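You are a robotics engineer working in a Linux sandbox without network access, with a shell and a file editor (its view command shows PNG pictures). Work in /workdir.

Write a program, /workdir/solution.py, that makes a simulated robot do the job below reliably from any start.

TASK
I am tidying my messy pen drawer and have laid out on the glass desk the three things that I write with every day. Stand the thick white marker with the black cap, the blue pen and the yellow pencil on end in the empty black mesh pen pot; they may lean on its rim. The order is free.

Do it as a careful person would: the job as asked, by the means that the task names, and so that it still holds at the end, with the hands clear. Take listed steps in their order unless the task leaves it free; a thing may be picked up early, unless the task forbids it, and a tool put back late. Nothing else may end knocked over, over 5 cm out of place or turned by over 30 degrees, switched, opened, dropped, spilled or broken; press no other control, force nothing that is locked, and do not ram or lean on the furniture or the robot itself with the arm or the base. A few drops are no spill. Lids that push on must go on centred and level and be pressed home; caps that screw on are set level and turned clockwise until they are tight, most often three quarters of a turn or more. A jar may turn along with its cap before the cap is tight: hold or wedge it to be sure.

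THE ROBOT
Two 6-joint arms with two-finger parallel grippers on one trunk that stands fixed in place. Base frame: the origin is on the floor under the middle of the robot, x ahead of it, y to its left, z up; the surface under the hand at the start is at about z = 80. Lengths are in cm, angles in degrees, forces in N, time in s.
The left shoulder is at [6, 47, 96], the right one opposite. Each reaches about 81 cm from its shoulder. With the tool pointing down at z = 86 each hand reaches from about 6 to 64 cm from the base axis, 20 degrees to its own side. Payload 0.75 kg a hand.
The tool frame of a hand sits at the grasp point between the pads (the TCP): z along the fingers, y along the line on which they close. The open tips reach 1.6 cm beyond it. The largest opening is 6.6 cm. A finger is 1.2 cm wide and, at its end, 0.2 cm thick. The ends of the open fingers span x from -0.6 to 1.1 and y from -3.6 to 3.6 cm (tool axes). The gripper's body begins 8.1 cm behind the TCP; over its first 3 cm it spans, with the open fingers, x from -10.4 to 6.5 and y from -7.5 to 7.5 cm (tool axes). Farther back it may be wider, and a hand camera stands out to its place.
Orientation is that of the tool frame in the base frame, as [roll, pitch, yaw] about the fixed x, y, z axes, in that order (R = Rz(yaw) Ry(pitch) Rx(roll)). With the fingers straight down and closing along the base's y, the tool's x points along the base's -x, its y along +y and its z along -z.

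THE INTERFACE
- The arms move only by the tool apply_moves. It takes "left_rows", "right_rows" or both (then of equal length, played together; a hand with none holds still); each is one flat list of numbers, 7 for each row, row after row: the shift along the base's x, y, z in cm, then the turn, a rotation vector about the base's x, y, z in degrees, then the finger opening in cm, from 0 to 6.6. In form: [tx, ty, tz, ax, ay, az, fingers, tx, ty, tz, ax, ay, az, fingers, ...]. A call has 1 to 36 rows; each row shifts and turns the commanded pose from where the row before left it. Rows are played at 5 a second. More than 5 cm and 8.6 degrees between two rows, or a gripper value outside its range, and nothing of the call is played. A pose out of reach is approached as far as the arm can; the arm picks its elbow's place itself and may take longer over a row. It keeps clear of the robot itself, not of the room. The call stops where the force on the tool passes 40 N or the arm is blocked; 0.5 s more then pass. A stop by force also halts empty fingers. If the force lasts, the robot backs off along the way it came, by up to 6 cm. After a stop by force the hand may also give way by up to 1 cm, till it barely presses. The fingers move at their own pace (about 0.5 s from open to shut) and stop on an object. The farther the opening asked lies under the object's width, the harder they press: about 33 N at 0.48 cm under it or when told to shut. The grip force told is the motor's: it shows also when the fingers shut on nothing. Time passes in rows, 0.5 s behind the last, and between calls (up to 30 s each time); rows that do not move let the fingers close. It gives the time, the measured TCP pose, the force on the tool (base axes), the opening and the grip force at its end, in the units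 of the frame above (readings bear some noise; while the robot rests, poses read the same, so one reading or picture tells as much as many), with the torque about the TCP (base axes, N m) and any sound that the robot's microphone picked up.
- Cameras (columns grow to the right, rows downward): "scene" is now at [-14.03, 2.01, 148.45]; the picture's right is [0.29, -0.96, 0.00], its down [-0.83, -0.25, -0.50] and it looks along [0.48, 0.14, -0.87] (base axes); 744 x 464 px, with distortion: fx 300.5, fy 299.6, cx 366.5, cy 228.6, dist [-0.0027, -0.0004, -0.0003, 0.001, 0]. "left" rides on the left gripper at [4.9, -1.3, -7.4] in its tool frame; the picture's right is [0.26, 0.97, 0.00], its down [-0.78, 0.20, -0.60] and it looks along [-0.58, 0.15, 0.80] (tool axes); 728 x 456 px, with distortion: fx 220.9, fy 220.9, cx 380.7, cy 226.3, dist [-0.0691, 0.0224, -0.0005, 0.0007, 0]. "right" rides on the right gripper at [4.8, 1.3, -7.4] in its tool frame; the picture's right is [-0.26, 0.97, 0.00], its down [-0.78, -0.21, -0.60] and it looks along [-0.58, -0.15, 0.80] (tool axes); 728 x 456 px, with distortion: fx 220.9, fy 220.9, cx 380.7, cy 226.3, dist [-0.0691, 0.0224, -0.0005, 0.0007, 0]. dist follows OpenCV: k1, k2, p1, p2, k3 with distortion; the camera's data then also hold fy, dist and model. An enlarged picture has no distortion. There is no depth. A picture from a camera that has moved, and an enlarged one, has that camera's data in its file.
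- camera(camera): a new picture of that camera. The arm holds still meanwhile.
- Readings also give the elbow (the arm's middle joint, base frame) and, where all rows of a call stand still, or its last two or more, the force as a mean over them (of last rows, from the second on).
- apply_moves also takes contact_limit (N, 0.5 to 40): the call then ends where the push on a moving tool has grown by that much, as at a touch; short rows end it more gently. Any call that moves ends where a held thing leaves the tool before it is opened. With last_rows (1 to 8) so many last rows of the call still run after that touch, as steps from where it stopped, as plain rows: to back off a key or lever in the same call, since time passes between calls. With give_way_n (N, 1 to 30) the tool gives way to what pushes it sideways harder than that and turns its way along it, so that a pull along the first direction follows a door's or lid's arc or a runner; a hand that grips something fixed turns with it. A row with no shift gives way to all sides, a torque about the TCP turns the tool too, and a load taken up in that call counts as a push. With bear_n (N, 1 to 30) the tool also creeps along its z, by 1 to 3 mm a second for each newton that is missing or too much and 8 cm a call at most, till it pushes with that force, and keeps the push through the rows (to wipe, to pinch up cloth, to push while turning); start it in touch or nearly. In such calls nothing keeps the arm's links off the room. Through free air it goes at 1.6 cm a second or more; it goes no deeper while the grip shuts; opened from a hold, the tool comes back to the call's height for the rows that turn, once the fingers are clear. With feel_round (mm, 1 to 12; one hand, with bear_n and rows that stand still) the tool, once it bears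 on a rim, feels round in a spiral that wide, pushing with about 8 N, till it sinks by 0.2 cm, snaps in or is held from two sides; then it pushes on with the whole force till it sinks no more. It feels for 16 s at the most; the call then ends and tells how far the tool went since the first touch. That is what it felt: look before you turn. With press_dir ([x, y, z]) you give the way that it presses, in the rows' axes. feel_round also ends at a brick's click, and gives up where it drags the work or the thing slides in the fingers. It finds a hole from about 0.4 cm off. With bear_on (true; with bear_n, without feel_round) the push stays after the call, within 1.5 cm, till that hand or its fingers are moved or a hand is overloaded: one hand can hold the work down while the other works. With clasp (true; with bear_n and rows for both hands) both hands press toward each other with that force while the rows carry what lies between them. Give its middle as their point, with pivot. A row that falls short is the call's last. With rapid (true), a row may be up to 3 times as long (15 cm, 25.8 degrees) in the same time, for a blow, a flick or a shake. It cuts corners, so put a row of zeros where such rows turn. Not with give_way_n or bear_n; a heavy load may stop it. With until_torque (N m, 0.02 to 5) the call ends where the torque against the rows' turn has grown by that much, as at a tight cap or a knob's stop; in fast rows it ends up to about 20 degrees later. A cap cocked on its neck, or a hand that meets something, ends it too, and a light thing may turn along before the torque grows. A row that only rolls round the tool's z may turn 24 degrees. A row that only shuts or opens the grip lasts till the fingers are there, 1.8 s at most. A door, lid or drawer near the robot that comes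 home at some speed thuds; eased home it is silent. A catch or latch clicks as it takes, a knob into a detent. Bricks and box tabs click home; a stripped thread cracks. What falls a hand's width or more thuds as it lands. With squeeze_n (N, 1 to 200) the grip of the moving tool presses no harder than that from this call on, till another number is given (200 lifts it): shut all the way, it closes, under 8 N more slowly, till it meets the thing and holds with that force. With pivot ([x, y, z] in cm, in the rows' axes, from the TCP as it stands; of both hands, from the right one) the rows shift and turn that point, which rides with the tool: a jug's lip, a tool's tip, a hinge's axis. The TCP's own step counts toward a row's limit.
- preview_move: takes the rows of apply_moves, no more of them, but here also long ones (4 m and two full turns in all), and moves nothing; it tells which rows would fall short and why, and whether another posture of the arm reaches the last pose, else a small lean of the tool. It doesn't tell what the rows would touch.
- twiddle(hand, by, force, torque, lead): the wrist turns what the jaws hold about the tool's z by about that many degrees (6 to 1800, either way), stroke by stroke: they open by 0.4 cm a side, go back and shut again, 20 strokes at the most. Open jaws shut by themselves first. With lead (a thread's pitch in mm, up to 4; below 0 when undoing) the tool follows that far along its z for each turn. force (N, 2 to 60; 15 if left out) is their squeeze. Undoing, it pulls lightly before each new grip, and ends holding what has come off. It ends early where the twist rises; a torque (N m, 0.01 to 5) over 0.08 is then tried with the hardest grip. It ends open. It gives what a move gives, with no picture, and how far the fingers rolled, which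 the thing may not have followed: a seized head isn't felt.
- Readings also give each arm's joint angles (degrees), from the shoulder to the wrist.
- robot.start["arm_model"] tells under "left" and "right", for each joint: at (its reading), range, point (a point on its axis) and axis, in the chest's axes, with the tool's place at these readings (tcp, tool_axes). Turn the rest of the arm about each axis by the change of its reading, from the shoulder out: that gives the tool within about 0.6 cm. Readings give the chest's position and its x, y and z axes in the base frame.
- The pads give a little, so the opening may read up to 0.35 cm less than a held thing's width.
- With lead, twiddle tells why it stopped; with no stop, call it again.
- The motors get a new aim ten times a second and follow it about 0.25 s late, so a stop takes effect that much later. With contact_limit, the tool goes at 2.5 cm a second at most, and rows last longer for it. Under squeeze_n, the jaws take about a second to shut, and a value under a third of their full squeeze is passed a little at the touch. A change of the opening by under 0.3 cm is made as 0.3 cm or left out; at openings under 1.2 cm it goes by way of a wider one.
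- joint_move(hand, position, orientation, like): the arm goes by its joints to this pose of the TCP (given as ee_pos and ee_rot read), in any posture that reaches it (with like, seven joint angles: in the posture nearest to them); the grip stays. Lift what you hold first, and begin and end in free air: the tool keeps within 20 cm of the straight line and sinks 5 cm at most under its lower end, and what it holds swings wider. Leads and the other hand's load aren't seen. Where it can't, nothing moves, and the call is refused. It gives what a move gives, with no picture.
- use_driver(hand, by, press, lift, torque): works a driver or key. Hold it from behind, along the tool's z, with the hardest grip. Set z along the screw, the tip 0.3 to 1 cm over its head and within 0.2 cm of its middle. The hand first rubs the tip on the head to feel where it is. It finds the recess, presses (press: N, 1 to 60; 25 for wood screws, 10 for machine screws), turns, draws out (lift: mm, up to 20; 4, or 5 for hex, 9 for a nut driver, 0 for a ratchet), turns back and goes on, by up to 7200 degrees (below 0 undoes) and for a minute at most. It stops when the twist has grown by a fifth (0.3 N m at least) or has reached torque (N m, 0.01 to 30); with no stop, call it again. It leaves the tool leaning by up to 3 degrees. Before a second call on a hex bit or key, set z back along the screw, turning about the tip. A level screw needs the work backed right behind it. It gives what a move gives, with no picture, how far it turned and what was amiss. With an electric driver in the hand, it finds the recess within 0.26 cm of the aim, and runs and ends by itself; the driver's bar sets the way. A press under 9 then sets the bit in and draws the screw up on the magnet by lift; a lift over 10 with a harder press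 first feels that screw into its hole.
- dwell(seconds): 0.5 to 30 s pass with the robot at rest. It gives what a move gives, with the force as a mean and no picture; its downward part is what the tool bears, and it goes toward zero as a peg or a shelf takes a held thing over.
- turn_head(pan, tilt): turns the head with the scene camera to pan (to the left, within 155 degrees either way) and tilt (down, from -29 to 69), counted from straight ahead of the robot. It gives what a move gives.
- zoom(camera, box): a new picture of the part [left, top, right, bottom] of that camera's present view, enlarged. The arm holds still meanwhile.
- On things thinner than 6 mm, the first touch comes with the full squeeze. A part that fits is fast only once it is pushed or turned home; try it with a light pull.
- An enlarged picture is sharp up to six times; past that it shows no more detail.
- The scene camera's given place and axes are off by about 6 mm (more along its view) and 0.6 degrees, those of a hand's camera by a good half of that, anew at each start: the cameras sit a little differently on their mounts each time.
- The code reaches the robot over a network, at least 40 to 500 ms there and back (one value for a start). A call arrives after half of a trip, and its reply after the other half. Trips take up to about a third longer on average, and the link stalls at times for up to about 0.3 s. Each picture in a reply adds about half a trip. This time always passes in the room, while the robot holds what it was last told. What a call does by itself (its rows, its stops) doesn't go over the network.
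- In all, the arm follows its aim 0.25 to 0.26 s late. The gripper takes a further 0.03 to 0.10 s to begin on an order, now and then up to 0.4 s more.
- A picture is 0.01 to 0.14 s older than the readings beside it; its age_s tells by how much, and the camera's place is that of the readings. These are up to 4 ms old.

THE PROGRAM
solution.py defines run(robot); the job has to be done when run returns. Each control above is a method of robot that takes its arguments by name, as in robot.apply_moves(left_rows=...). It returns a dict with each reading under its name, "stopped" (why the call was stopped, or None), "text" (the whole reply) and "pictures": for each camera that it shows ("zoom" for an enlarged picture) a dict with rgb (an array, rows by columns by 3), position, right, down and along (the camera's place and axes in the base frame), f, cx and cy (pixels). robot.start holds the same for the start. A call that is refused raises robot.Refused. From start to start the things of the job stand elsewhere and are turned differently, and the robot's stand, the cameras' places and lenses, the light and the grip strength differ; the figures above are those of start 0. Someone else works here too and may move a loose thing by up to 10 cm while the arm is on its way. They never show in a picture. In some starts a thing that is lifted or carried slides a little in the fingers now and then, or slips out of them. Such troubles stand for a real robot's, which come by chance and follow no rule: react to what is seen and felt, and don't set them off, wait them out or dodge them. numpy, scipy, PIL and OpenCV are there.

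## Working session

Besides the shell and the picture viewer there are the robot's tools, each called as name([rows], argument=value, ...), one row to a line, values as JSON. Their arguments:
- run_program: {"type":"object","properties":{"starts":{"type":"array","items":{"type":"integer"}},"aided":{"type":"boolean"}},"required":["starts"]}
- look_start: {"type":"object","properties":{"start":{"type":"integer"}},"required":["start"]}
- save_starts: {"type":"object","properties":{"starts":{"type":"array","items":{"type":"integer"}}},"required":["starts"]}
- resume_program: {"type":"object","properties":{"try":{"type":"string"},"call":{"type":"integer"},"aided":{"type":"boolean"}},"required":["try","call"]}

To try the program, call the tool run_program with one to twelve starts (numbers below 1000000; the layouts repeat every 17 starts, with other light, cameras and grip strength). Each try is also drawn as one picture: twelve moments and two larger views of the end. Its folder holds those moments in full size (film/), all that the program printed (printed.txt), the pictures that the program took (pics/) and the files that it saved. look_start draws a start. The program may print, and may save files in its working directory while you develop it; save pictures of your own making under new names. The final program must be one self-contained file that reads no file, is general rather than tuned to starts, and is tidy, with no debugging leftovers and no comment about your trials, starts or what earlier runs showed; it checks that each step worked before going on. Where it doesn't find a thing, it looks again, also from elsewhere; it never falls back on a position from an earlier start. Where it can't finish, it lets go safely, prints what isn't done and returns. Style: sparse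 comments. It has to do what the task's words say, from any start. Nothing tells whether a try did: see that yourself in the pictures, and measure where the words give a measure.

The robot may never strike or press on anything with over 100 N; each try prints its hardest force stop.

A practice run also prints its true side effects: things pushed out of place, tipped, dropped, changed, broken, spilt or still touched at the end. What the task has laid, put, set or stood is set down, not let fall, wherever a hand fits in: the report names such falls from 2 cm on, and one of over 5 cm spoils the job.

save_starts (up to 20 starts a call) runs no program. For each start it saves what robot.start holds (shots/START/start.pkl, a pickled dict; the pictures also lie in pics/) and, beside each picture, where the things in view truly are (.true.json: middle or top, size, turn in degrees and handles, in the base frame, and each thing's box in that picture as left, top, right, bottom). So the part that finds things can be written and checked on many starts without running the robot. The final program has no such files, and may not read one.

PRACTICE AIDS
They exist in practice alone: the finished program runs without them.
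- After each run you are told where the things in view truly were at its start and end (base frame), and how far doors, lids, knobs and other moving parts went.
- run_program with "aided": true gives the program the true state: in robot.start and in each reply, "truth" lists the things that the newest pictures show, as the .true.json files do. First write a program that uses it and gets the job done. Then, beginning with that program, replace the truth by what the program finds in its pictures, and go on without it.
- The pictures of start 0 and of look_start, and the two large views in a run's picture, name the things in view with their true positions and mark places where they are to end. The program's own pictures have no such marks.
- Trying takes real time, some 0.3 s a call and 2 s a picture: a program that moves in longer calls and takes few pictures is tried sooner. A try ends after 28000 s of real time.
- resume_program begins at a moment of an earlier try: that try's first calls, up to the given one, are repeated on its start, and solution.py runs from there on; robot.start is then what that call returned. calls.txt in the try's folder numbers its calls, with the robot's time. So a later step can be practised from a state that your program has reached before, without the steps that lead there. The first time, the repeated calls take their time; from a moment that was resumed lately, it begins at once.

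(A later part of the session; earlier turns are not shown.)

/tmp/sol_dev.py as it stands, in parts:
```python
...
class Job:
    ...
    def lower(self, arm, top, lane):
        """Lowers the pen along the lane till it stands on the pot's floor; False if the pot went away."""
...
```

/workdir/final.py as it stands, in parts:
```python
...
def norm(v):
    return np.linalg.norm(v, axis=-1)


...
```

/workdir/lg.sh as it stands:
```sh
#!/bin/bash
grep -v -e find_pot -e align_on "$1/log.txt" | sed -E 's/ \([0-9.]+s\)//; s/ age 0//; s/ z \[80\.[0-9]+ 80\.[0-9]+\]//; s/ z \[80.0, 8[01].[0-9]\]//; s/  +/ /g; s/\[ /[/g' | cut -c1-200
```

View /tmp/m.png

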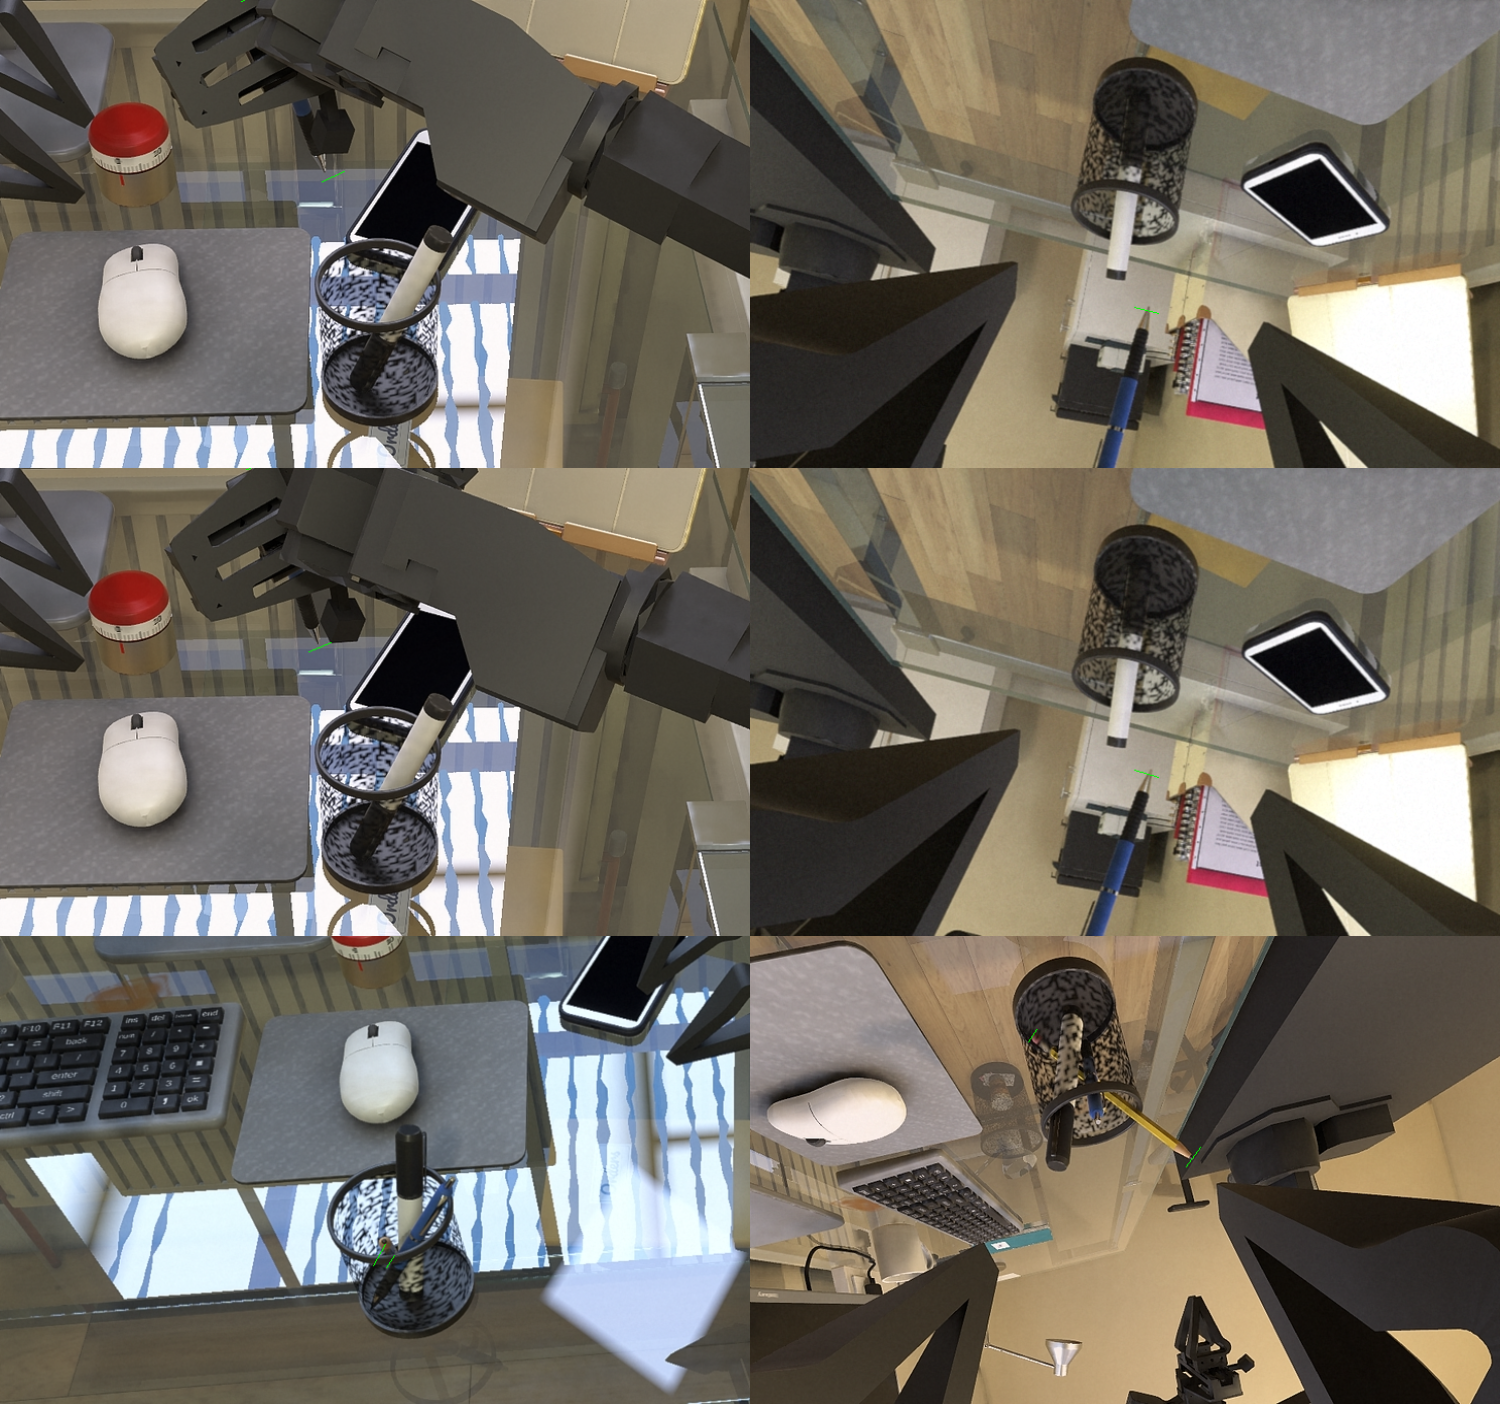

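```bash
cd /workdir && cat > fr.py <<'EOF'
import glob,re,numpy as np,sys
rows=[]
for f in sorted(sum([glob.glob(f'runs/{p}/moves.txt') for p in sys.argv[1:]],[])):
    for l in open(f):
        m=re.match(r'(\d+) ([\d.]+) (\w+) (\d+) \[(.*?)\] \[(.*?)\] \[(.*?)\] ([\d.]+) \[(.*?)\](.*)',l)
        if not m: continue
        j=eval('['+m[9]+']');F=np.array(eval('['+m[7]+']'));p=eval('['+m[6]+']')
        rows.append((j[3],np.linalg.norm(F),np.hypot(*F[:2]),F[2],j[1],j[5]))
        if 'force' in m[10].lower() or 'stop' in m[10].lower(): print(f.split('/')[1],l[:330].strip())
R=np.array(rows)
for a in range(10,130,5):
    s=R[(R[:,0]>=a)&(R[:,0]<a+5)]
    if len(s): print(a,len(s),'|F| med %.1f p90 %.1f max %.1f'%(np.median(s[:,1]),np.percentile(s[:,1],90),s[:,1].max()))
EOF
python3 fr.py '011*' '012*'; ./lg.sh runs/012_start6 | tail -32; cat evplan.py
```

```text
011_start2 20 41.3 right 4 [0. 0. 0.] [30.94, -15.32, 81.42] [1.8, 1.8, -0.9] 4.24 [65.4, 23.9, 0.0, 113.3, -40.8, 46.7, -68.3] stops so far: 1, the hardest at 59 N
011_start2 21 44.3 right 11 [ 0.    0.   13.06] [30.79, -15.56, 93.36] [0.9, 0.1, -9.1] 1.92 [65.5, 10.8, 0.0, 105.8, -31.7, 65.3, -84.2] stops so far: 1, the hardest at 59 N
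011_start2 22 50.4 right 26 [ -2.79 -22.04  12.64] [28.59, -37.08, 107.22] [10.5, 3.5, 4.2] 1.92 [25.3, -19.6, 0.0, 107.9, -2.0, 94.2, 26.3] stops so far: 1, the hardest at 59 N
011_start2 24 64.8 left 15 [ 16.58 -15.76 -15.24] [44.6, 22.28, 91.06] [-6.0, 3.0, 2.6] 3.9 [22.5, 37.2, 0.0, 68.7, 24.0, 94.9, 17.0] stops so far: 1, the hardest at 59 N
011_start2 26 67.5 left 5 [0.   0.   3.94] [44.54, 22.22, 93.3] [-8.5, 4.2, -7.8] 3.9 [22.5, 37.2, 0.0, 64.7, 24.4, 100.2, 19.2] stops so far: 1, the hardest at 59 N
011_start2 27 71.2 left 14 [-16.54  15.38  12.7 ] [28.29, 37.31, 107.48] [13.0, -3.6, 7.4] 3.9 [23.4, -22.3, 0.0, 109.6, 0.1, 92.1, 22.4] stops so far: 1, the hardest at 59 N
011_start2 29 86.0 left 17 [ 20.13 -15.81 -16.48] [48.06, 21.81, 91.0] [-20.6, 11.2, 0.6] 4.5 [26.2, 51.2, 0.0, 41.6, 12.7, 111.6, 28.9] stops so far: 1, the hardest at 59 N
011_start2 31 88.6 left 5 [0.   0.   3.48] [48.07, 21.73, 94.23] [-31.2, 15.9, -5.9] 4.5 [26.2, 51.3, 0.0, 34.9, 13.3, 117.7, 30.2] stops so far: 1, the hardest at 59 N
011_start2 32 92.8 left 16 [-20.07  15.87  11.77] [28.2, 37.23, 106.14] [11.3, -6.6, 7.4] 4.5 [23.5, -21.4, 0.0, 111.4, 0.3, 90.9, 23.1] stops so far: 1, the hardest at 59 N
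011_start2 36 111.5 right 5 [0.  0.  3.3] [45.08, -7.73, 92.39] [-2.3, -4.4, -6.4] 4.52 [52.8, 33.0, 0.0, 71.5, -24.4, 63.6, -118.3] stops so far: 1, the hardest at 59 N
011_start2 37 118.3 right 29 [-17.08 -29.87  13.61] [28.4, -37.05, 107.92] [10.8, 5.9, 5.6] 4.52 [24.8, -19.3, 0.0, 106.3, -1.1, 96.4, 24.8] stops so far: 1, the hardest at 59 N
011_start2 40 140.1 right 18 [ 18.72  19.96 -16.92] [46.9, -17.45, 91.41] [3.0, -0.5, 6.1] 3.72 [28.4, 21.6, 0.0, 92.9, 25.4, 49.4, 118.9] stops so far: 1, the hardest at 59 N
011_start4 143 213.0 left 7 [0. 0. 6.] [43.79, 19.09, 84.74] [-12.2, 8.9, -1.4] 0.0 [35.8, 46.9, 0.0, 60.5, 1.5, 95.1, 5.1] stopped in row 7 (left hand): the held thing left the tool; the commanded pose is now the measured one
012_start0 26 46.7 left 7 [0. 0. 6.] [26.38, -7.88, 84.17] [-0.2, -0.2, 0.1] 0.0 [66.4, 39.3, 0.0, 77.0, 14.4, 40.9, 150.7] stopped in row 7 (left hand): the held thing left the tool; the commanded pose is now the measured one
012_start0 118 205.6 right 7 [0. 0. 6.] [36.48, -11.25, 86.25] [-10.8, -15.6, -2.0] 0.0 [57.5, 45.4, 0.0, 62.5, -19.0, 95.3, -41.7] stopped in row 6 (right hand): the held thing left the tool; the commanded pose is now the measured one
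012_start1 24 42.3 right 7 [0. 0. 6.] [26.5, -6.64, 85.79] [1.0, 1.1, -0.2] 0.0 [74.5, 24.4, 0.0, 101.0, -34.1, 53.2, -87.6] stopped in row 6 (right hand): the held thing left the tool; the commanded pose is now the measured one
012_start1 250 383.5 right 7 [0. 0. 6.] [41.24, -22.62, 86.13] [-2.1, -1.7, -0.1] 0.0 [42.8, 14.3, 0.0, 116.4, -33.1, 33.9, -115.1] stopped in row 6 (right hand): the held thing left the tool; the commanded pose is now the measured one
012_start1 330 505.9 right 21 [ 3.06 24.26 23.44] [40.37, -21.64, 93.04] [0.9, -0.4, -1.1] 0.0 [41.3, 8.4, 0.0, 106.8, -13.7, 50.3, -130.6] stopped in row 4 (right hand): the held thing left the tool; the commanded pose is now the measured one
012_start1 352 546.0 right 21 [ 3.57 24.79 23.29] [40.34, -18.21, 95.34] [0.9, 0.2, -0.1] 0.0 [41.6, 7.4, 0.0, 104.3, -4.9, 47.4, -123.7] stopped in row 6 (right hand): the held thing left the tool; the commanded pose is now the measured one
012_start4 90 129.0 right 32 [-22.18  17.78  23.2 ] [59.57, -18.23, 95.23] [-32.5, -12.2, -7.1] 1.11 [21.6, 49.7, 0.0, 35.2, 20.8, 83.8, 60.2] stops so far: 1, the hardest at 40 N
012_start4 91 130.4 right 4 [-0.38 -0.15  1.82] [59.35, -18.47, 96.21] [-25.7, -9.5, -7.6] 1.11 [21.5, 49.6, 0.0, 33.4, 20.4, 86.2, 61.3] stops so far: 1, the hardest at 40 N
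012_start4 92 132.7 right 8 [  2.94  -3.2  -10.2 ] [61.96, -21.88, 85.66] [22.0, 8.5, 1.1] 1.11 [20.6, 50.5, 0.0, 50.8, 12.3, 64.8, 79.2] stops so far: 1, the hardest at 40 N
012_start4 93 133.7 right 2 [ 0.13  0.08 -0.3 ] [62.03, -21.85, 85.78] [-21.1, -7.9, -2.7] 1.11 [20.6, 50.4, 0.0, 50.7, 12.3, 64.8, 79.2] stops so far: 1, the hardest at 40 N
012_start4 94 134.7 right 2 [ 0.1   0.07 -0.3 ] [62.12, -21.83, 85.89] [-24.3, -9.8, -1.1] 1.11 [20.6, 50.4, 0.0, 50.5, 12.3, 64.8, 79.2] stops so far: 1, the hardest at 40 N
012_start4 95 135.7 right 2 [ 0.07  0.06 -0.3 ] [62.32, -21.77, 85.91] [-28.0, -11.0, -0.7] 1.11 [20.6, 50.7, 0.0, 49.9, 12.3, 64.7, 79.2] stops so far: 1, the hardest at 40 N
012_start4 96 137.3 right 4 [0. 0. 0.] [62.43, -21.76, 85.91] [-5.9, -3.3, 3.0] 2.62 [20.6, 50.8, 0.0, 49.9, 12.1, 64.4, 79.2] stops so far: 1, the hardest at 40 N
012_start4 97 140.5 right 13 [-2.08 -0.78 15.32] [60.79, -22.31, 99.92] [-19.0, -8.4, -10.3] 2.62 [20.7, 46.3, 0.0, 31.3, 10.8, 88.1, 84.2] stops so far: 1, the hardest at 40 N
012_start4 98 145.0 right 19 [-32.79 -15.28   6.08] [28.18, -37.45, 107.69] [12.8, 4.3, 5.9] 2.62 [21.6, -22.0, 0.0, 109.0, 2.0, 93.3, 21.5] stops so far: 1, the hardest at 40 N
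012_start4 100 155.8 right 22 [ 30.67  23.79 -16.69] [58.84, -14.03, 91.16] [3.1, 2.8, 6.4] 3.13 [38.3, 53.1, 0.0, 36.5, -20.6, 77.9, -80.5] stops so far: 1, the hardest at 40 N
012_start4 103 158.5 right 5 [-1.36  1.3  -6.17] [57.53, -12.79, 84.8] [-1.8, -2.3, 4.5] 3.13 [40.9, 56.7, 0.0, 42.2, -24.4, 72.1, -68.6] stops so far: 1, the hardest at 40 N
012_start4 105 160.3 right 4 [-0.22 -0.26 -1.61] [56.91, -13.08, 82.21] [13.3, 11.9, 1.5] 3.13 [41.2, 56.9, 0.0, 46.9, -25.4, 68.4, -65.5] stops so far: 1, the hardest at 40 N
012_start4 106 161.5 right 3 [0.4  0.03 0.98] [57.11, -13.01, 82.94] [1.8, 1.5, 0.2] 3.13 [41.1, 56.8, 0.0, 45.6, -25.3, 69.5, -65.6] stops so far: 1, the hardest at 40 N
012_start4 107 162.5 right 2 [ 0.08 -0.02 -0.3 ] [57.15, -12.95, 82.95] [2.2, 1.9, 1.6] 3.13 [41.1, 56.8, 0.0, 45.6, -25.3, 69.2, -65.6] stops so far: 1, the hardest at 40 N
012_start4 108 163.5 right 2 [ 0.06 -0.04 -0.3 ] [57.27, -12.86, 82.86] [11.4, 11.4, 2.7] 3.13 [41.1, 56.8, 0.0, 45.8, -25.3, 68.6, -65.5] stops so far: 1, the hardest at 40 N
012_start4 109 164.4 right 2 [ 0.02 -0.08 -0.3 ] [57.27, -13.01, 82.47] [12.4, 10.9, 2.8] 3.13 [40.9, 56.9, 0.0, 46.5, -25.4, 68.0, -65.4] stops so far: 1, the hardest at 40 N
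012_start4 110 165.4 right 2 [ 0.02 -0.02 -0.3 ] [57.32, -12.98, 82.45] [7.9, 8.1, 4.2] 3.13 [40.9, 56.9, 0.0, 46.5, -25.4, 67.7, -65.2] stops so far: 1, the hardest at 40 N
012_start4 111 166.4 right 2 [-0.   -0.03 -0.3 ] [57.29, -13.0, 82.13] [9.2, 9.0, 2.5] 3.13 [40.9, 56.9, 0.0, 47.1, -25.5, 67.1, -64.9] stops so far: 1, the hardest at 40 N
012_start4 112 167.4 right 2 [ 0.01 -0.02 -0.3 ] [57.29, -13.04, 81.94] [9.1, 8.4, 5.3] 3.13 [40.9, 56.9, 0.0, 47.4, -25.6, 66.7, -64.7] stops so far: 1, the hardest at 40 N
012_start4 113 168.4 right 2 [ 0.01 -0.01 -0.3 ] [57.33, -13.03, 81.81] [3.0, 4.8, 4.6] 3.11 [40.9, 57.0, 0.0, 47.7, -25.7, 66.3, -64.5] stops so far: 1, the hardest at 40 N
012_start4 114 169.4 right 2 [-0.01 -0.01 -0.3 ] [57.34, -13.03, 81.8] [-9.6, -6.7, 6.9] 3.13 [40.9, 57.0, 0.0, 47.7, -25.8, 66.3, -64.5] stops so far: 1, the hardest at 40 N
012_start4 115 170.4 right 2 [-0.01 -0.01 -0.3 ] [57.35, -13.02, 81.8] [-9.2, -5.6, 8.4] 3.15 [40.9, 57.0, 0.0, 47.7, -25.8, 66.3, -64.4] stops so far: 1, the hardest at 40 N
012_start4 116 171.4 right 2 [0.   0.   0.25] [57.35, -13.01, 81.8] [0.3, 1.7, 6.8] 3.15 [41.0, 57.0, 0.0, 47.7, -25.9, 66.3, -64.4] stops so far: 1, the hardest at 40 N
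012_start4 117 172.4 right 2 [0.   0.   0.25] [57.35, -13.02, 81.8] [-2.6, 0.0, 6.1] 3.15 [41.0, 57.0, 0.0, 47.7, -25.9, 66.3, -64.4] stops so far: 1, the hardest at 40 N
012_start4 118 173.4 right 2 [0.   0.   0.25] [57.34, -13.02, 81.8] [10.1, 9.3, 5.1] 3.13 [41.0, 57.0, 0.0, 47.7, -25.9, 66.3, -64.4] stops so far: 1, the hardest at 40 N
012_start4 119 174.3 right 2 [0.   0.   0.25] [57.32, -13.03, 81.8] [-3.8, -3.0, 2.6] 3.09 [41.0, 57.0, 0.0, 47.7, -25.9, 66.3, -64.4] stops so far: 1, the hardest at 40 N
012_start4 121 176.3 right 4 [0. 0. 0.] [57.25, -13.15, 81.58] [13.3, 12.5, 4.0] 1.68 [40.8, 57.0, 0.0, 48.0, -25.6, 66.2, -64.5] stops so far: 1, the hardest at 40 N
012_start4 122 177.3 right 2 [ 0.   0.  -0.3] [57.26, -13.14, 81.58] [7.8, 8.9, 5.3] 1.7 [40.8, 57.0, 0.0, 48.0, -25.6, 66.1, -64.5] stops so far: 1, the hardest at 40 N
012_start4 123 178.3 right 2 [-0.  -0.  -0.3] [57.27, -13.14, 81.58] [5.3, 7.0, 6.3] 1.72 [40.8, 57.0, 0.0, 48.1, -25.6, 66.0, -64.5] stops so far: 1, the hardest at 40 N
012_start4 124 179.3 right 2 [-0.01 -0.   -0.3 ] [57.4, -13.03, 81.62] [4.1, 4.8, 6.2] 1.7 [40.8, 57.0, 0.0, 48.1, -25.7, 65.5, -64.5] stops so far: 1, the hardest at 40 N
012_start4 125 180.3 right 2 [-0.06 -0.05 -0.3 ] [57.43, -13.02, 81.59] [14.9, 16.8, 11.7] 1.72 [40.8, 56.9, 0.0, 48.4, -26.0, 65.1, -64.4] stops so far: 1, the hardest at 40 N
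012_start4 126 181.3 right 2 [0.   0.   0.25] [57.42, -13.02, 81.6] [5.0, 7.3, 9.1] 1.72 [40.8, 56.8, 0.0, 48.5, -26.0, 65.1, -64.4] stops so far: 1, the hardest at 40 N
012_start4 127 182.3 right 2 [0.   0.   0.25] [57.41, -13.03, 81.6] [4.4, 6.2, 6.1] 1.7 [40.8, 56.8, 0.0, 48.5, -26.0, 65.2, -64.4] stops so far: 1, the hardest at 40 N
012_start4 128 183.3 right 2 [0.   0.   0.25] [57.38, -13.04, 81.61] [5.1, 5.2, 4.1] 1.68 [40.8, 56.8, 0.0, 48.5, -26.0, 65.2, -64.4] stops so far: 1, the hardest at 40 N
012_start4 129 184.3 right 2 [0.   0.   0.25] [57.23, -13.17, 81.6] [-14.5, -12.4, 0.2] 1.68 [40.8, 56.8, 0.0, 48.5, -25.7, 65.8, -64.6] stops so far: 1, the hardest at 40 N
012_start4 130 185.9 right 4 [0. 0. 0.] [57.17, -13.23, 81.61] [1.6, 3.0, 2.9] 0.8 [40.8, 56.8, 0.0, 48.4, -25.7, 66.1, -64.6] stops so far: 1, the hardest at 40 N
012_start4 131 187.9 right 7 [0. 0. 6.] [56.96, -13.37, 84.97] [-3.2, -2.0, -8.1] 0.8 [40.8, 55.7, 0.0, 43.7, -24.3, 73.3, -68.2] stops so far: 1, the hardest at 40 N
012_start4 133 193.2 right 21 [-17.33   9.29  22.94] [40.77, -3.64, 109.07] [14.7, 10.8, 0.6] 0.8 [33.0, 27.2, 0.0, 66.6, 63.6, 77.3, -86.0] stops so far: 1, the hardest at 40 N
012_start4 134 197.3 left 17 [ 10.31 -25.06  -3.53] [38.27, 12.43, 102.57] [-13.2, 9.4, -1.7] 6.59 [30.6, 7.1, 0.0, 101.4, 53.3, 56.5, -85.1] stops so far: 1, the hardest at 40 N
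012_start4 140 200.4 right 3 [-1.91 -0.8  -1.06] [38.86, -4.54, 108.33] [16.4, 10.5, -0.1] 0.8 [34.0, 22.2, 0.0, 74.1, 60.9, 74.3, -88.8] stops so far: 1, the hardest at 40 N
012_start4 141 201.6 right 3 [-0.    0.11 -0.32] [38.8, -4.47, 108.27] [12.7, 7.0, -0.2] 0.8 [34.2, 22.2, 0.0, 74.2, 60.6, 74.1, -88.8] stops so far: 1, the hardest at 40 N
012_start4 142 202.7 right 3 [ 0.06  0.04 -0.26] [38.9, -4.42, 108.24] [15.6, 9.6, 3.4] 0.8 [34.2, 22.1, 0.0, 74.2, 60.5, 73.8, -88.7] stops so far: 1, the hardest at 40 N
012_start4 143 203.9 right 3 [-0.04 -0.01 -0.23] [38.78, -4.43, 108.04] [15.9, 9.5, 3.1] 0.8 [34.3, 22.1, 0.0, 74.6, 60.4, 73.7, -88.5] stops so far: 1, the hardest at 40 N
012_start4 146 206.6 right 6 [ 0.24 -0.7  -3.87] [38.5, -4.96, 104.61] [11.8, 8.1, 3.8] 0.8 [33.6, 22.1, 0.0, 82.3, 64.7, 70.5, -98.5] stops so far: 1, the hardest at 40 N
012_start4 147 207.8 right 3 [ 0.52 -0.17 -0.44] [38.92, -5.28, 104.61] [-15.3, -8.3, -4.7] 0.8 [33.0, 22.1, 0.0, 82.3, 64.7, 70.5, -98.6] stops so far: 1, the hardest at 40 N
012_start4 148 208.9 right 3 [ 0.1   0.15 -0.44] [38.96, -5.27, 104.55] [-4.9, -2.8, 1.4] 0.8 [33.0, 22.3, 0.0, 82.2, 64.8, 70.5, -99.0] stops so far: 1, the hardest at 40 N
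012_start4 149 210.1 right 3 [ 0.06  0.14 -0.38] [39.07, -5.16, 103.93] [-13.7, -9.2, -2.4] 0.8 [33.0, 23.0, 0.0, 82.2, 64.8, 70.5, -99.0] stops so far: 1, the hardest at 40 N
012_start4 152 213.1 right 8 [ 0.42 -0.1  -5.81] [39.67, -5.23, 98.63] [3.7, 0.6, 5.9] 0.8 [33.1, 26.9, 0.0, 85.0, 64.6, 66.9, -103.6] stops so far: 1, the hardest at 40 N
012_start4 153 214.3 right 3 [-0.18 -0.03 -0.51] [39.58, -5.33, 97.92] [-7.5, -4.0, 2.0] 0.8 [33.1, 27.4, 0.0, 85.2, 64.1, 67.0, -104.1] stops so far: 1, the hardest at 40 N
012_start4 156 217.3 right 8 [ 0.22 -0.37 -3.47] [39.6, -5.66, 94.42] [-3.1, -0.1, 3.7] 0.8 [32.5, 30.6, 0.0, 88.1, 67.5, 65.9, -110.7] stops so far: 1, the hardest at 40 N
012_start4 157 218.5 right 3 [ 0.2  -0.04  0.  ] [39.76, -5.69, 94.36] [-3.1, -0.6, 5.4] 0.8 [32.2, 30.8, 0.0, 88.1, 68.2, 66.0, -110.8] stops so far: 1, the hardest at 40 N
012_start4 158 219.5 right 2 [ 0.03 -0.03 -0.3 ] [39.8, -5.74, 94.1] [-3.1, -0.5, 4.7] 0.8 [32.1, 31.1, 0.0, 88.1, 68.3, 66.1, -111.2] stops so far: 1, the hardest at 40 N
012_start4 159 220.5 right 2 [ 0.02 -0.02 -0.3 ] [39.8, -5.74, 93.73] [-2.6, -2.1, 3.8] 0.8 [32.1, 31.6, 0.0, 88.1, 68.4, 66.1, -111.6] stops so far: 1, the hardest at 40 N
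012_start4 160 221.5 right 2 [ 0.03 -0.04 -0.3 ] [39.84, -5.77, 93.58] [1.6, 1.3, 5.0] 0.8 [32.1, 31.8, 0.0, 88.1, 68.6, 66.1, -112.1] stops so far: 1, the hardest at 40 N
012_start4 161 222.5 right 2 [ 0.02 -0.03 -0.3 ] [39.83, -5.77, 93.4] [2.9, 1.6, 4.9] 0.8 [32.0, 32.0, 0.0, 88.2, 68.7, 66.0, -112.4] stops so far: 1, the hardest at 40 N
012_start4 162 223.5 right 2 [ 0.03 -0.04 -0.3 ] [39.79, -5.9, 93.11] [4.9, 2.6, 5.1] 0.8 [31.9, 32.1, 0.0, 88.7, 68.9, 65.8, -113.1] stops so far: 1, the hardest at 40 N
012_start4 163 224.4 right 2 [ 0.05  0.01 -0.3 ] [39.89, -5.87, 92.97] [-4.3, -1.7, 7.4] 0.8 [31.9, 32.3, 0.0, 88.7, 69.3, 65.8, -113.2] stops so far: 1, the hardest at 40 N
012_start4 164 225.4 right 2 [ 0.01 -0.01 -0.3 ] [39.91, -5.82, 92.96] [-3.1, -2.1, 7.8] 0.8 [31.8, 32.5, 0.0, 88.7, 69.7, 65.8, -113.5] stops so far: 1, the hardest at 40 N
012_start4 165 226.4 right 2 [ 0.   -0.03 -0.3 ] [39.93, -5.75, 92.93] [-1.6, -0.5, 10.4] 0.8 [31.8, 32.6, 0.0, 88.7, 70.1, 65.8, -113.9] stops so far: 1, the hardest at 40 N
012_start4 166 227.4 right 2 [0.   0.   0.25] [39.94, -5.75, 92.94] [-5.0, -2.6, 8.1] 0.8 [31.8, 32.6, 0.0, 88.7, 70.1, 65.8, -113.9] stops so far: 1, the hardest at 40 N
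012_start4 167 228.4 right 2 [0.   0.   0.25] [39.95, -5.75, 92.94] [-0.9, -1.2, 5.2] 0.8 [31.8, 32.6, 0.0, 88.7, 70.1, 65.8, -113.8] stops so far: 1, the hardest at 40 N
012_start4 168 229.4 right 2 [0.   0.   0.25] [39.95, -5.75, 92.94] [-5.1, -3.2, 4.1] 0.8 [31.8, 32.6, 0.0, 88.7, 70.1, 65.8, -113.5] stops so far: 1, the hardest at 40 N
012_start4 169 230.4 right 2 [0.   0.   0.25] [39.94, -5.75, 92.94] [-5.9, -3.9, 3.0] 0.8 [31.8, 32.6, 0.0, 88.7, 70.0, 65.8, -113.2] stops so far: 1, the hardest at 40 N
012_start4 170 232.0 right 4 [0. 0. 0.] [39.96, -5.91, 92.68] [-3.8, -1.6, 0.6] 2.29 [31.9, 32.6, 0.0, 88.7, 69.1, 65.5, -113.1] stops so far: 1, the hardest at 40 N
012_start4 171 234.6 right 10 [-0.37  0.63  6.96] [39.79, -5.34, 97.44] [-2.5, -0.6, -9.4] 2.29 [32.6, 29.0, 0.0, 84.3, 65.3, 68.7, -102.4] stops so far: 1, the hardest at 40 N
012_start4 172 239.3 right 20 [-11.79 -32.25   8.56] [28.26, -37.34, 108.54] [10.0, 3.5, 4.7] 2.29 [24.7, -21.4, 0.0, 106.8, -1.5, 95.3, 21.7] stops so far: 1, the hardest at 40 N
< truncated lines 86-150 >
...52] [-1.9, -2.1, 11.9] 3.51 [80.1, 35.5, 0.0, 90.9, -35.8, 43.6, -97.7] stops so far: 2, the hardest at 40 N
012_start6 118 212.3 right 2 [0.   0.   0.25] [22.75, 2.26, 81.52] [-1.6, -6.1, 11.4] 3.51 [80.1, 35.6, 0.0, 90.9, -35.8, 43.6, -97.7] stops so far: 2, the hardest at 40 N
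012_start6 119 213.2 right 2 [0.   0.   0.25] [22.74, 2.24, 81.52] [-1.3, -4.8, 6.2] 3.48 [80.1, 35.6, 0.0, 90.9, -35.8, 43.6, -98.0] stops so far: 2, the hardest at 40 N
012_start6 120 214.2 right 2 [0.   0.   0.25] [22.74, 2.24, 81.52] [-0.7, -3.1, 3.3] 3.48 [80.1, 35.5, 0.0, 90.9, -35.7, 43.7, -98.1] stops so far: 2, the hardest at 40 N
012_start6 122 216.2 right 4 [0. 0. 0.] [22.71, 2.23, 81.51] [0.0, -2.1, 4.1] 0.59 [80.2, 35.6, 0.0, 90.9, -35.7, 43.8, -98.2] stops so far: 2, the hardest at 40 N
012_start6 123 218.2 right 7 [0. 0. 6.] [22.52, 1.66, 85.48] [0.3, -1.2, -9.2] 0.59 [80.2, 31.4, 0.0, 89.0, -31.2, 50.8, -104.5] stops so far: 2, the hardest at 40 N
012_start6 125 225.0 right 29 [ 14.84 -14.94  25.28] [38.01, -12.37, 111.49] [15.4, 7.0, 1.9] 0.59 [23.9, 20.6, 0.0, 77.1, 70.0, 94.8, -105.2] stops so far: 2, the hardest at 40 N
012_start6 126 229.1 left 17 [ 10.68 -25.23  -3.35] [38.68, 12.29, 102.49] [-10.8, 7.3, -1.8] 6.59 [30.4, 7.9, 0.0, 100.4, 53.1, 56.7, -84.6] stops so far: 2, the hardest at 40 N
012_start6 132 231.9 right 3 [ 1.04 -0.37 -1.45] [38.55, -12.86, 111.49] [-0.3, 1.8, 3.2] 0.59 [22.6, 21.3, 0.0, 78.1, 73.1, 95.5, -108.4] stops so far: 2, the hardest at 40 N
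012_start6 133 233.3 right 4 [ 0.5   0.12 -1.45] [39.07, -12.78, 109.93] [-6.6, -1.3, 1.4] 0.59 [22.4, 23.3, 0.0, 78.4, 73.2, 95.7, -108.9] stops so far: 2, the hardest at 40 N
012_start6 136 236.0 right 7 [-0.68  0.83 -4.69] [38.5, -12.06, 105.43] [3.5, 1.1, 5.1] 0.59 [23.6, 24.8, 0.0, 84.3, 72.4, 91.9, -116.7] stops so far: 2, the hardest at 40 N
012_start6 137 237.2 right 3 [-0.11  0.11 -0.19] [38.47, -11.94, 104.99] [6.3, 1.2, 3.5] 0.59 [23.7, 24.8, 0.0, 84.9, 72.2, 91.1, -116.7] stops so far: 2, the hardest at 40 N
012_start6 140 240.1 right 8 [-0.74  1.17 -5.93] [37.6, -10.79, 99.35] [3.4, 0.6, 4.9] 0.59 [25.8, 27.8, 0.0, 90.1, 71.4, 85.5, -125.1] stops so far: 2, the hardest at 40 N
012_start6 141 241.3 right 3 [ 0.13  0.02 -0.29] [37.61, -10.78, 99.0] [4.1, 1.7, 4.1] 0.59 [25.7, 28.3, 0.0, 90.2, 71.6, 85.4, -125.2] stops so far: 2, the hardest at 40 N
012_start6 144 244.2 right 8 [-0.2   0.68 -3.63] [37.45, -10.13, 95.4] [3.5, 0.0, 5.6] 0.59 [26.5, 32.3, 0.0, 91.2, 72.4, 83.6, -129.0] stops so far: 2, the hardest at 40 N
012_start6 145 245.2 right 2 [-0.05  0.07 -0.29] [37.39, -10.12, 94.99] [0.5, -1.7, 4.7] 0.59 [26.6, 32.7, 0.0, 91.4, 72.5, 83.4, -129.4] stops so far: 2, the hardest at 40 N
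012_start6 146 246.2 right 2 [-0.04  0.09 -0.28] [37.36, -9.97, 94.84] [2.8, -0.8, 4.3] 0.59 [26.8, 32.9, 0.0, 91.4, 72.6, 83.2, -129.7] stops so far: 2, the hardest at 40 N
012_start6 147 247.2 right 2 [-0.04  0.05 -0.29] [37.32, -9.93, 94.47] [3.5, 0.3, 4.7] 0.59 [26.8, 33.2, 0.0, 91.6, 72.7, 83.0, -130.2] stops so far: 2, the hardest at 40 N
012_start6 148 248.1 right 2 [-0.04  0.06 -0.29] [37.27, -9.82, 94.18] [2.0, -0.3, 5.0] 0.59 [27.0, 33.6, 0.0, 91.6, 72.8, 82.8, -130.5] stops so far: 2, the hardest at 40 N
012_start6 149 249.1 right 2 [-0.03  0.04 -0.3 ] [37.29, -9.8, 94.01] [0.8, -0.6, 5.3] 0.59 [27.0, 33.8, 0.0, 91.7, 73.0, 82.8, -130.7] stops so far: 2, the hardest at 40 N
012_start6 150 250.1 right 2 [-0.05  0.05 -0.29] [37.3, -9.73, 94.03] [3.6, -1.6, 8.1] 0.57 [27.0, 33.9, 0.0, 91.7, 73.4, 82.7, -131.1] stops so far: 2, the hardest at 40 N
012_start6 151 251.1 right 2 [-0.05  0.02 -0.3 ] [37.28, -9.7, 94.02] [4.8, -0.7, 9.5] 0.57 [27.0, 33.9, 0.0, 92.0, 73.8, 82.6, -131.5] stops so far: 2, the hardest at 40 N
012_start6 152 252.1 right 2 [0.   0.   0.25] [37.27, -9.69, 94.02] [-2.4, -3.8, 8.6] 0.57 [27.0, 33.9, 0.0, 92.0, 73.8, 82.6, -131.4] stops so far: 2, the hardest at 40 N
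012_start6 153 253.0 right 2 [0.   0.   0.25] [37.27, -9.68, 94.02] [2.0, -0.7, 6.9] 0.54 [27.0, 33.9, 0.0, 92.0, 73.8, 82.6, -131.3] stops so far: 2, the hardest at 40 N
012_start6 154 254.0 right 2 [0.   0.   0.25] [37.26, -9.68, 94.02] [-2.3, -2.0, 4.3] 0.54 [27.0, 33.9, 0.0, 92.0, 73.8, 82.6, -130.9] stops so far: 2, the hardest at 40 N
012_start6 155 255.0 right 2 [0.   0.   0.25] [37.26, -9.68, 94.02] [-0.9, -0.7, 1.6] 0.54 [27.1, 33.9, 0.0, 92.0, 73.8, 82.6, -130.7] stops so far: 2, the hardest at 40 N
012_start6 156 256.6 right 4 [0. 0. 0.] [37.08, -9.76, 93.79] [0.8, 0.2, 0.0] 2.05 [27.1, 33.9, 0.0, 92.0, 73.0, 82.6, -130.5] stops so far: 2, the hardest at 40 N
012_start6 157 259.1 right 10 [ 0.79 -1.36  6.82] [37.89, -10.95, 99.17] [0.1, 1.6, -8.1] 2.05 [25.4, 29.2, 0.0, 88.5, 71.1, 87.1, -121.4] stops so far: 2, the hardest at 40 N
012_start6 158 264.8 right 25 [ -9.89 -26.65   6.83] [28.37, -37.41, 107.77] [10.3, 5.9, 4.3] 2.05 [23.7, -20.6, 0.0, 107.7, -0.6, 94.8, 20.6] stops so far: 2, the hardest at 40 N
012_start6 161 270.4 left 17 [-10.68  25.31   3.51] [28.47, 37.08, 106.29] [9.2, -6.1, 3.5] 6.59 [24.3, -21.3, 0.0, 111.0, -0.6, 90.5, 22.9] stops so far: 2, the hardest at 40 N
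012_start6 163 275.1 left 9 [  3.53 -15.08  -4.29] [31.63, 22.33, 102.35] [0.0, 1.0, 4.5] 6.59 [44.0, -14.0, 0.0, 115.1, -0.1, 56.5, 1.0] stops so far: 2, the hardest at 40 N
012_start6 165 278.6 left 10 [ -1.63 -18.33  -0.35] [30.1, 4.24, 101.52] [-7.4, 13.7, -6.7] 6.59 [60.6, 11.9, 0.0, 85.9, -0.1, 60.6, -0.5] stops so far: 2, the hardest at 40 N
012_start6 167 284.3 left 17 [-2.1  33.36  4.48] [28.33, 37.07, 106.11] [9.6, -6.1, 3.9] 6.59 [24.0, -21.7, 0.0, 111.6, -0.1, 90.1, 23.3] stops so far: 2, the hardest at 40 N
012_start6 168 289.0 right 20 [ 24.6   25.59 -16.77] [52.78, -12.24, 91.08] [2.7, 1.1, 5.5] 3.75 [27.6, 51.2, 0.0, 41.4, 27.4, 86.3, 75.3] stops so far: 2, the hardest at 40 N
012_start6 171 291.4 right 5 [ 3.67 -1.03 -6.14] [56.26, -13.07, 85.52] [-36.1, -15.9, 5.4] 3.75 [24.9, 66.7, 0.0, 22.2, 29.1, 91.1, 72.5] stops so far: 2, the hardest at 40 N
012_start6 172 293.2 right 3 [ 0.19 -0.2  -0.58] [56.6, -13.03, 86.97] [19.9, 8.4, -1.5] 3.75 [24.8, 66.5, 0.0, 19.8, 29.0, 92.3, 73.0] stops so far: 3, the hardest at 40 N
012_start6 173 296.6 right 14 [-5.01 -2.31 15.61] [52.15, -15.05, 102.04] [-1.5, 0.8, -8.4] 3.75 [24.9, 47.9, 0.0, 26.8, 29.5, 103.1, 79.0] stops so far: 3, the hardest at 40 N
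012_start6 174 300.7 right 17 [-24.15 -22.55   3.96] [27.96, -37.66, 108.65] [9.8, 2.9, 5.8] 3.75 [20.9, -22.7, 0.0, 107.7, 2.6, 94.9, 19.8] stops so far: 3, the hardest at 40 N
012_start6 176 305.1 left 9 [  3.67 -15.07  -4.11] [31.91, 22.3, 102.11] [-1.0, 0.8, 5.9] 6.59 [43.4, -13.3, 0.0, 114.6, 0.4, 56.6, -0.2] stops so far: 3, the hardest at 40 N
012_start6 178 308.5 left 10 [ -1.91 -18.3   -0.11] [30.06, 4.06, 101.47] [-7.7, 13.6, -5.8] 6.59 [60.7, 12.2, 0.0, 85.5, 0.1, 60.9, -0.4] stops so far: 3, the hardest at 40 N
012_start6 180 314.3 left 17 [-2.06 33.54  4.53] [28.2, 37.13, 106.26] [8.3, -4.9, 1.8] 6.59 [24.3, -22.1, 0.0, 111.8, -0.4, 90.2, 23.6] stops so far: 3, the hardest at 40 N
012_start6 181 319.1 right 21 [ 25.02  25.8  -17.65] [52.73, -12.17, 90.98] [4.5, 0.8, 4.9] 3.75 [27.6, 50.7, 0.0, 42.4, 27.5, 85.5, 74.6] stops so far: 3, the hardest at 40 N
012_start6 184 321.9 right 6 [ 3.72 -1.17 -6.04] [56.2, -13.15, 84.84] [-29.9, -13.9, 1.4] 3.75 [24.8, 66.9, 0.0, 22.9, 29.0, 90.6, 72.7] stops so far: 3, the hardest at 40 N
012_start6 185 322.9 right 3 [ 0.25 -0.19  0.  ] [56.5, -13.27, 85.12] [27.7, 11.2, -3.9] 3.75 [24.5, 67.1, 0.0, 22.2, 29.2, 90.7, 72.5] stops so far: 4, the hardest at 40 N
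012_start6 186 326.5 right 15 [-5.12 -2.34 17.42] [52.06, -15.23, 103.17] [18.0, 7.1, 3.4] 3.75 [24.6, 48.2, 0.0, 24.2, 30.1, 104.9, 80.8] stops so far: 4, the hardest at 40 N
012_start6 187 330.6 right 17 [-24.06 -22.37   2.83] [27.8, -37.52, 108.02] [10.4, 5.8, 7.0] 3.75 [21.7, -22.7, 0.0, 108.9, 2.2, 94.1, 20.6] stops so far: 4, the hardest at 40 N
012_start6 189 335.3 left 9 [  3.8  -15.13  -4.26] [31.88, 22.23, 102.09] [-0.5, 0.0, 5.0] 6.59 [43.7, -13.2, 0.0, 114.7, 0.2, 56.5, -0.1] stops so far: 4, the hardest at 40 N
012_start6 191 338.8 left 10 [ -1.88 -18.23  -0.09] [30.02, 4.19, 101.44] [-6.1, 14.2, -4.7] 6.59 [60.7, 12.0, 0.0, 85.9, 0.1, 60.7, -0.3] stops so far: 4, the hardest at 40 N
012_start6 193 344.6 left 17 [-2.02 33.41  4.56] [28.27, 37.1, 106.3] [9.0, -6.2, 4.4] 6.59 [24.1, -21.8, 0.0, 111.4, -0.1, 90.5, 23.3] stops so far: 4, the hardest at 40 N
012_start6 194 349.5 right 21 [ 25.1   25.72 -17.02] [52.78, -12.15, 90.83] [4.9, 2.0, 4.7] 3.75 [27.6, 51.6, 0.0, 41.1, 27.4, 86.4, 75.0] stops so far: 4, the hardest at 40 N
012_start6 197 351.9 right 5 [ 3.64 -1.17 -5.89] [56.08, -13.21, 84.56] [-27.1, -11.9, 0.2] 3.75 [24.8, 66.3, 0.0, 24.7, 28.9, 89.7, 72.2] stops so far: 4, the hardest at 40 N
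012_start6 198 353.0 right 3 [ 0.34 -0.11  0.  ] [56.7, -13.17, 87.17] [-10.3, -3.8, 4.0] 3.75 [24.5, 66.2, 0.0, 20.1, 29.2, 92.2, 74.0] stops so far: 5, the hardest at 40 N
10 6 |F| med 9.7 p90 26.5 max 32.7
15 4 |F| med 20.0 p90 26.5 max 28.5
20 6 |F| med 29.9 p90 36.4 max 39.8
25 6 |F| med 15.2 p90 34.3 max 35.3
30 6 |F| med 16.0 p90 32.0 max 35.5
35 24 |F| med 19.5 p90 31.7 max 35.4
40 10 |F| med 8.8 p90 24.0 max 29.1
45 46 |F| med 13.0 p90 28.8 max 31.5
50 65 |F| med 12.6 p90 26.9 max 35.3
55 47 |F| med 13.1 p90 23.7 max 32.2
60 128 |F| med 10.5 p90 23.1 max 27.9
65 118 |F| med 16.1 p90 25.0 max 33.8
70 132 |F| med 9.3 p90 20.1 max 25.0
75 133 |F| med 8.2 p90 18.2 max 24.1
80 98 |F| med 8.3 p90 18.8 max 20.3
85 88 |F| med 8.5 p90 17.3 max 19.6
90 76 |F| med 6.8 p90 12.5 max 16.0
95 68 |F| med 6.7 p90 10.2 max 18.6
100 94 |F| med 7.3 p90 16.0 max 21.3
105 97 |F| med 11.9 p90 14.8 max 19.1
110 155 |F| med 11.8 p90 15.0 max 25.6
115 95 |F| med 6.9 p90 12.6 max 17.4
120 3 |F| med 5.7 p90 7.5 max 8.0
 229.1 #79 plan_insertion cost 4.2 foot [-2.4 0. 0.49] up [0.11 -0.19 0.97] z [-0.51 0.82 -0.26]
 233.3 #81 fit_held pencil [39.01 -10.73 104.28] yaw 124 z [112.62 95.95] 0.67 shift [0.21 0.09 0.28 -0.23 0.19 0.36] true [38.1, -11.1, 104.7] yaw 117.0 z [96.2, 113.2]
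 237.2 #83 fit_held pencil [38.4 -9.82 99.65] yaw 123 z [107.96 91.34] 0.94 shift [0.04 -0.06 0.27 -0.34 0.33 0.4 ] true [37.7, -10.2, 99.8] yaw 114.0 z [91.3, 108.3]
 241.3 #85 fit_held pencil [37.61 -8.62 93.78] yaw 114 z [102.16 85.4 ] 0.88 shift [-0.26 0.07 0.16 0.09 0.25 0.17] true [37.1, -9.1, 93.8] yaw 108.0 z [85.2, 102.3]
 251.1 touch right True from 95.4 to [37.28 -9.7 94.02] limit 2.5 target [37.27 -9.86 94.17]
 256.6 fingers right 2.0 2.05 call 156
 264.8 #87 fit_standing marker [38.27 -4.55 87.37] yaw 80 z [80.95 93.79] 0.47 true [38.4, -5.2, 86.9] yaw 88.0 z [80.2, 93.5]
 264.8 #88 fit_standing pencil [38.32 -7.95 87.68] yaw 121 z [94.58 80.79] 0.76 true [38.0, -8.6, 87.7] yaw 119.0 z [80.2, 95.1]
 270.4 #90 find_lying blue pen [52.88 -9.34 80.48] yaw 137 [0.54 0.54 0.46 0.46] true [52.2, -9.9, 80.5] yaw 137.0
 275.1 #91 find_lying blue pen [49.13 -8.45 80.48] yaw 145 [0.36 0.35 0.35 0.32] true [52.2, -9.9, 80.5] yaw 137.0
 278.6 #92 find_lying blue pen [49.59 -8.45 80.48] yaw 138 [0.63 0.31 0.29 0.27] true [52.2, -9.9, 80.5] yaw 137.0
 278.6 #93 plan_grasp right Grasp(top=0, side=-1, tilt=28, roll=-8, skew=-9)
 289.0 #94 fit_lying blue pen [52.64 -9.64 80.48] yaw 139 0.95 true [52.2, -9.9, 80.5] yaw 137.0
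 289.0 #95 fit_lying blue pen [55.97 -11.76 80.48] yaw -33 0.37 true [52.2, -9.9, 80.5] yaw 137.0
 289.0 #97 fit_lying blue pen [52.75 -9.34 80.48] yaw 140 0.87 true [52.2, -9.9, 80.5] yaw 137.0
 293.2 TROUBLE the right arm stopped in row 3 (right hand): the force on the tool passed its limit at 40 N (the readings are from after the stop); the commanded pose is now the measured one
 300.7 #99 find_lying blue pen [53.02 -9.32 80.48] yaw 135 [0.54 0.54 0.53 0.46] true [52.2, -9.9, 80.5] yaw 137.0
 305.1 #100 find_lying blue pen [50.56 50.44 80.48] yaw -80 [0.36 0.35 0.34 0.32] true [52.2, -9.9, 80.5] yaw 137.0
 308.5 #101 find_lying blue pen [49.56 -8.45 80.48] yaw 138 [0.62 0.3 0.27 0.27] true [52.2, -9.9, 80.5] yaw 137.0
 308.5 #102 plan_grasp right Grasp(top=0, side=-1, tilt=28, roll=-8, skew=-9)
 319.1 #103 fit_lying blue pen [52.64 -9.66 80.48] yaw 139 0.95 true [52.2, -9.9, 80.5] yaw 137.0
 319.1 #104 fit_lying blue pen [55.91 -12.08 80.48] yaw -36 0.37 true [52.2, -9.9, 80.5] yaw 137.0
 319.1 #106 fit_lying blue pen [52.71 -9.33 80.48] yaw 140 0.87 true [52.2, -9.9, 80.5] yaw 137.0
 322.9 TROUBLE the right arm stopped in row 3 (right hand): the force on the tool passed its limit at 40 N (the readings are from after the stop); the commanded pose is now the measured one
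 330.6 #108 find_lying blue pen [52.88 -9.34 80.48] yaw 137 [0.54 0.54 0.46 0.46] true [52.2, -9.9, 80.5] yaw 137.0
 335.3 #109 find_lying blue pen [50.48 50.44 80.48] yaw -79 [0.36 0.34 0.32 0.3 ] true [52.2, -9.9, 80.5] yaw 137.0
 338.8 #110 find_lying blue pen [49.52 -8.42 80.48] yaw 138 [0.64 0.3 0.29 0.27] true [52.2, -9.9, 80.5] yaw 137.0
 338.8 #111 plan_grasp right Grasp(top=0, side=-1, tilt=28, roll=-8, skew=-9)
 349.5 #112 fit_lying blue pen [52.62 -9.65 80.48] yaw 139 0.95 true [52.2, -9.9, 80.5] yaw 137.0
 349.5 #113 fit_lying blue pen [56.49 -12.15 80.48] yaw -33 0.37 true [52.2, -9.9, 80.5] yaw 137.0
 349.5 #115 fit_lying blue pen [52.8 -9.32 80.48] yaw 139 0.90 true [52.2, -9.9, 80.5] yaw 137.0
 353.0 TROUBLE the right arm stopped in row 3 (right hand): the force on the tool passed its limit at 40 N (the readings are from after the stop); the commanded pose is now the measured one
import json,time,sys
exec(open('final.py').read())
np.set_printoptions(precision=2,suppress=True)
TN={'marker':'marker pen','blue pen':'rubber-grip pen','pencil':'pencil'}
class A:
    def __init__(s,n,y): s.name=n; s.shoulder=np.array([6,y,96.])
arms=[A('left',47),A('right',-47)]; eye=np.array([-13,0,149.5])
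def layout(i):
    T={}
    for c in ['scene','left','right']:
        for t in json.load(open(f'shots/{i}/pics/000_{c}.true.json'))['things']:
            if 'centre' in t: T[t['name']]=t
    return np.r_[T['pen pot']['centre'][:2],80],{p:np.array(T[TN[p.name]]['centre'])+np.outer([-.5,.5],heading(T[TN[p.name]]['yaw']))*p.length for p in PENS}
if __name__=='__main__':
  for i in range(17):
    pot,ly=layout(i); st={}; s=f'{i:2d}'; t0=time.time()
    for pen in PENS:
        r=plan_grasp(arms,pen,ly[pen],pot,st,ly,eye,[])
        if r is None: s+=' | NONE'; continue
        a,g=r; c,lane,R=plan_insertion(a.shoulder,pen,ends_in_hand(pen,g),g.top,pot,st,free_lanes(pen,pot,st),eye)
        s+=f' | {a.name[0]} {tuple(g)} {c:.1f}'
        h=unit(lane.up*[1,1,0]); off=(lane.foot-pot)*[1,1,0]; off=off-h*(off@h); rr=np.sqrt(max((3.7-pen.radius)**2-off@off,0))
        f=pot+off-h*rr+.6*UP; st[pen]=np.array([f,f+pen.length*unit(2*rr*h+9.2*UP)]); del ly[pen]
    print(s,round(time.time()-t0,1))
```

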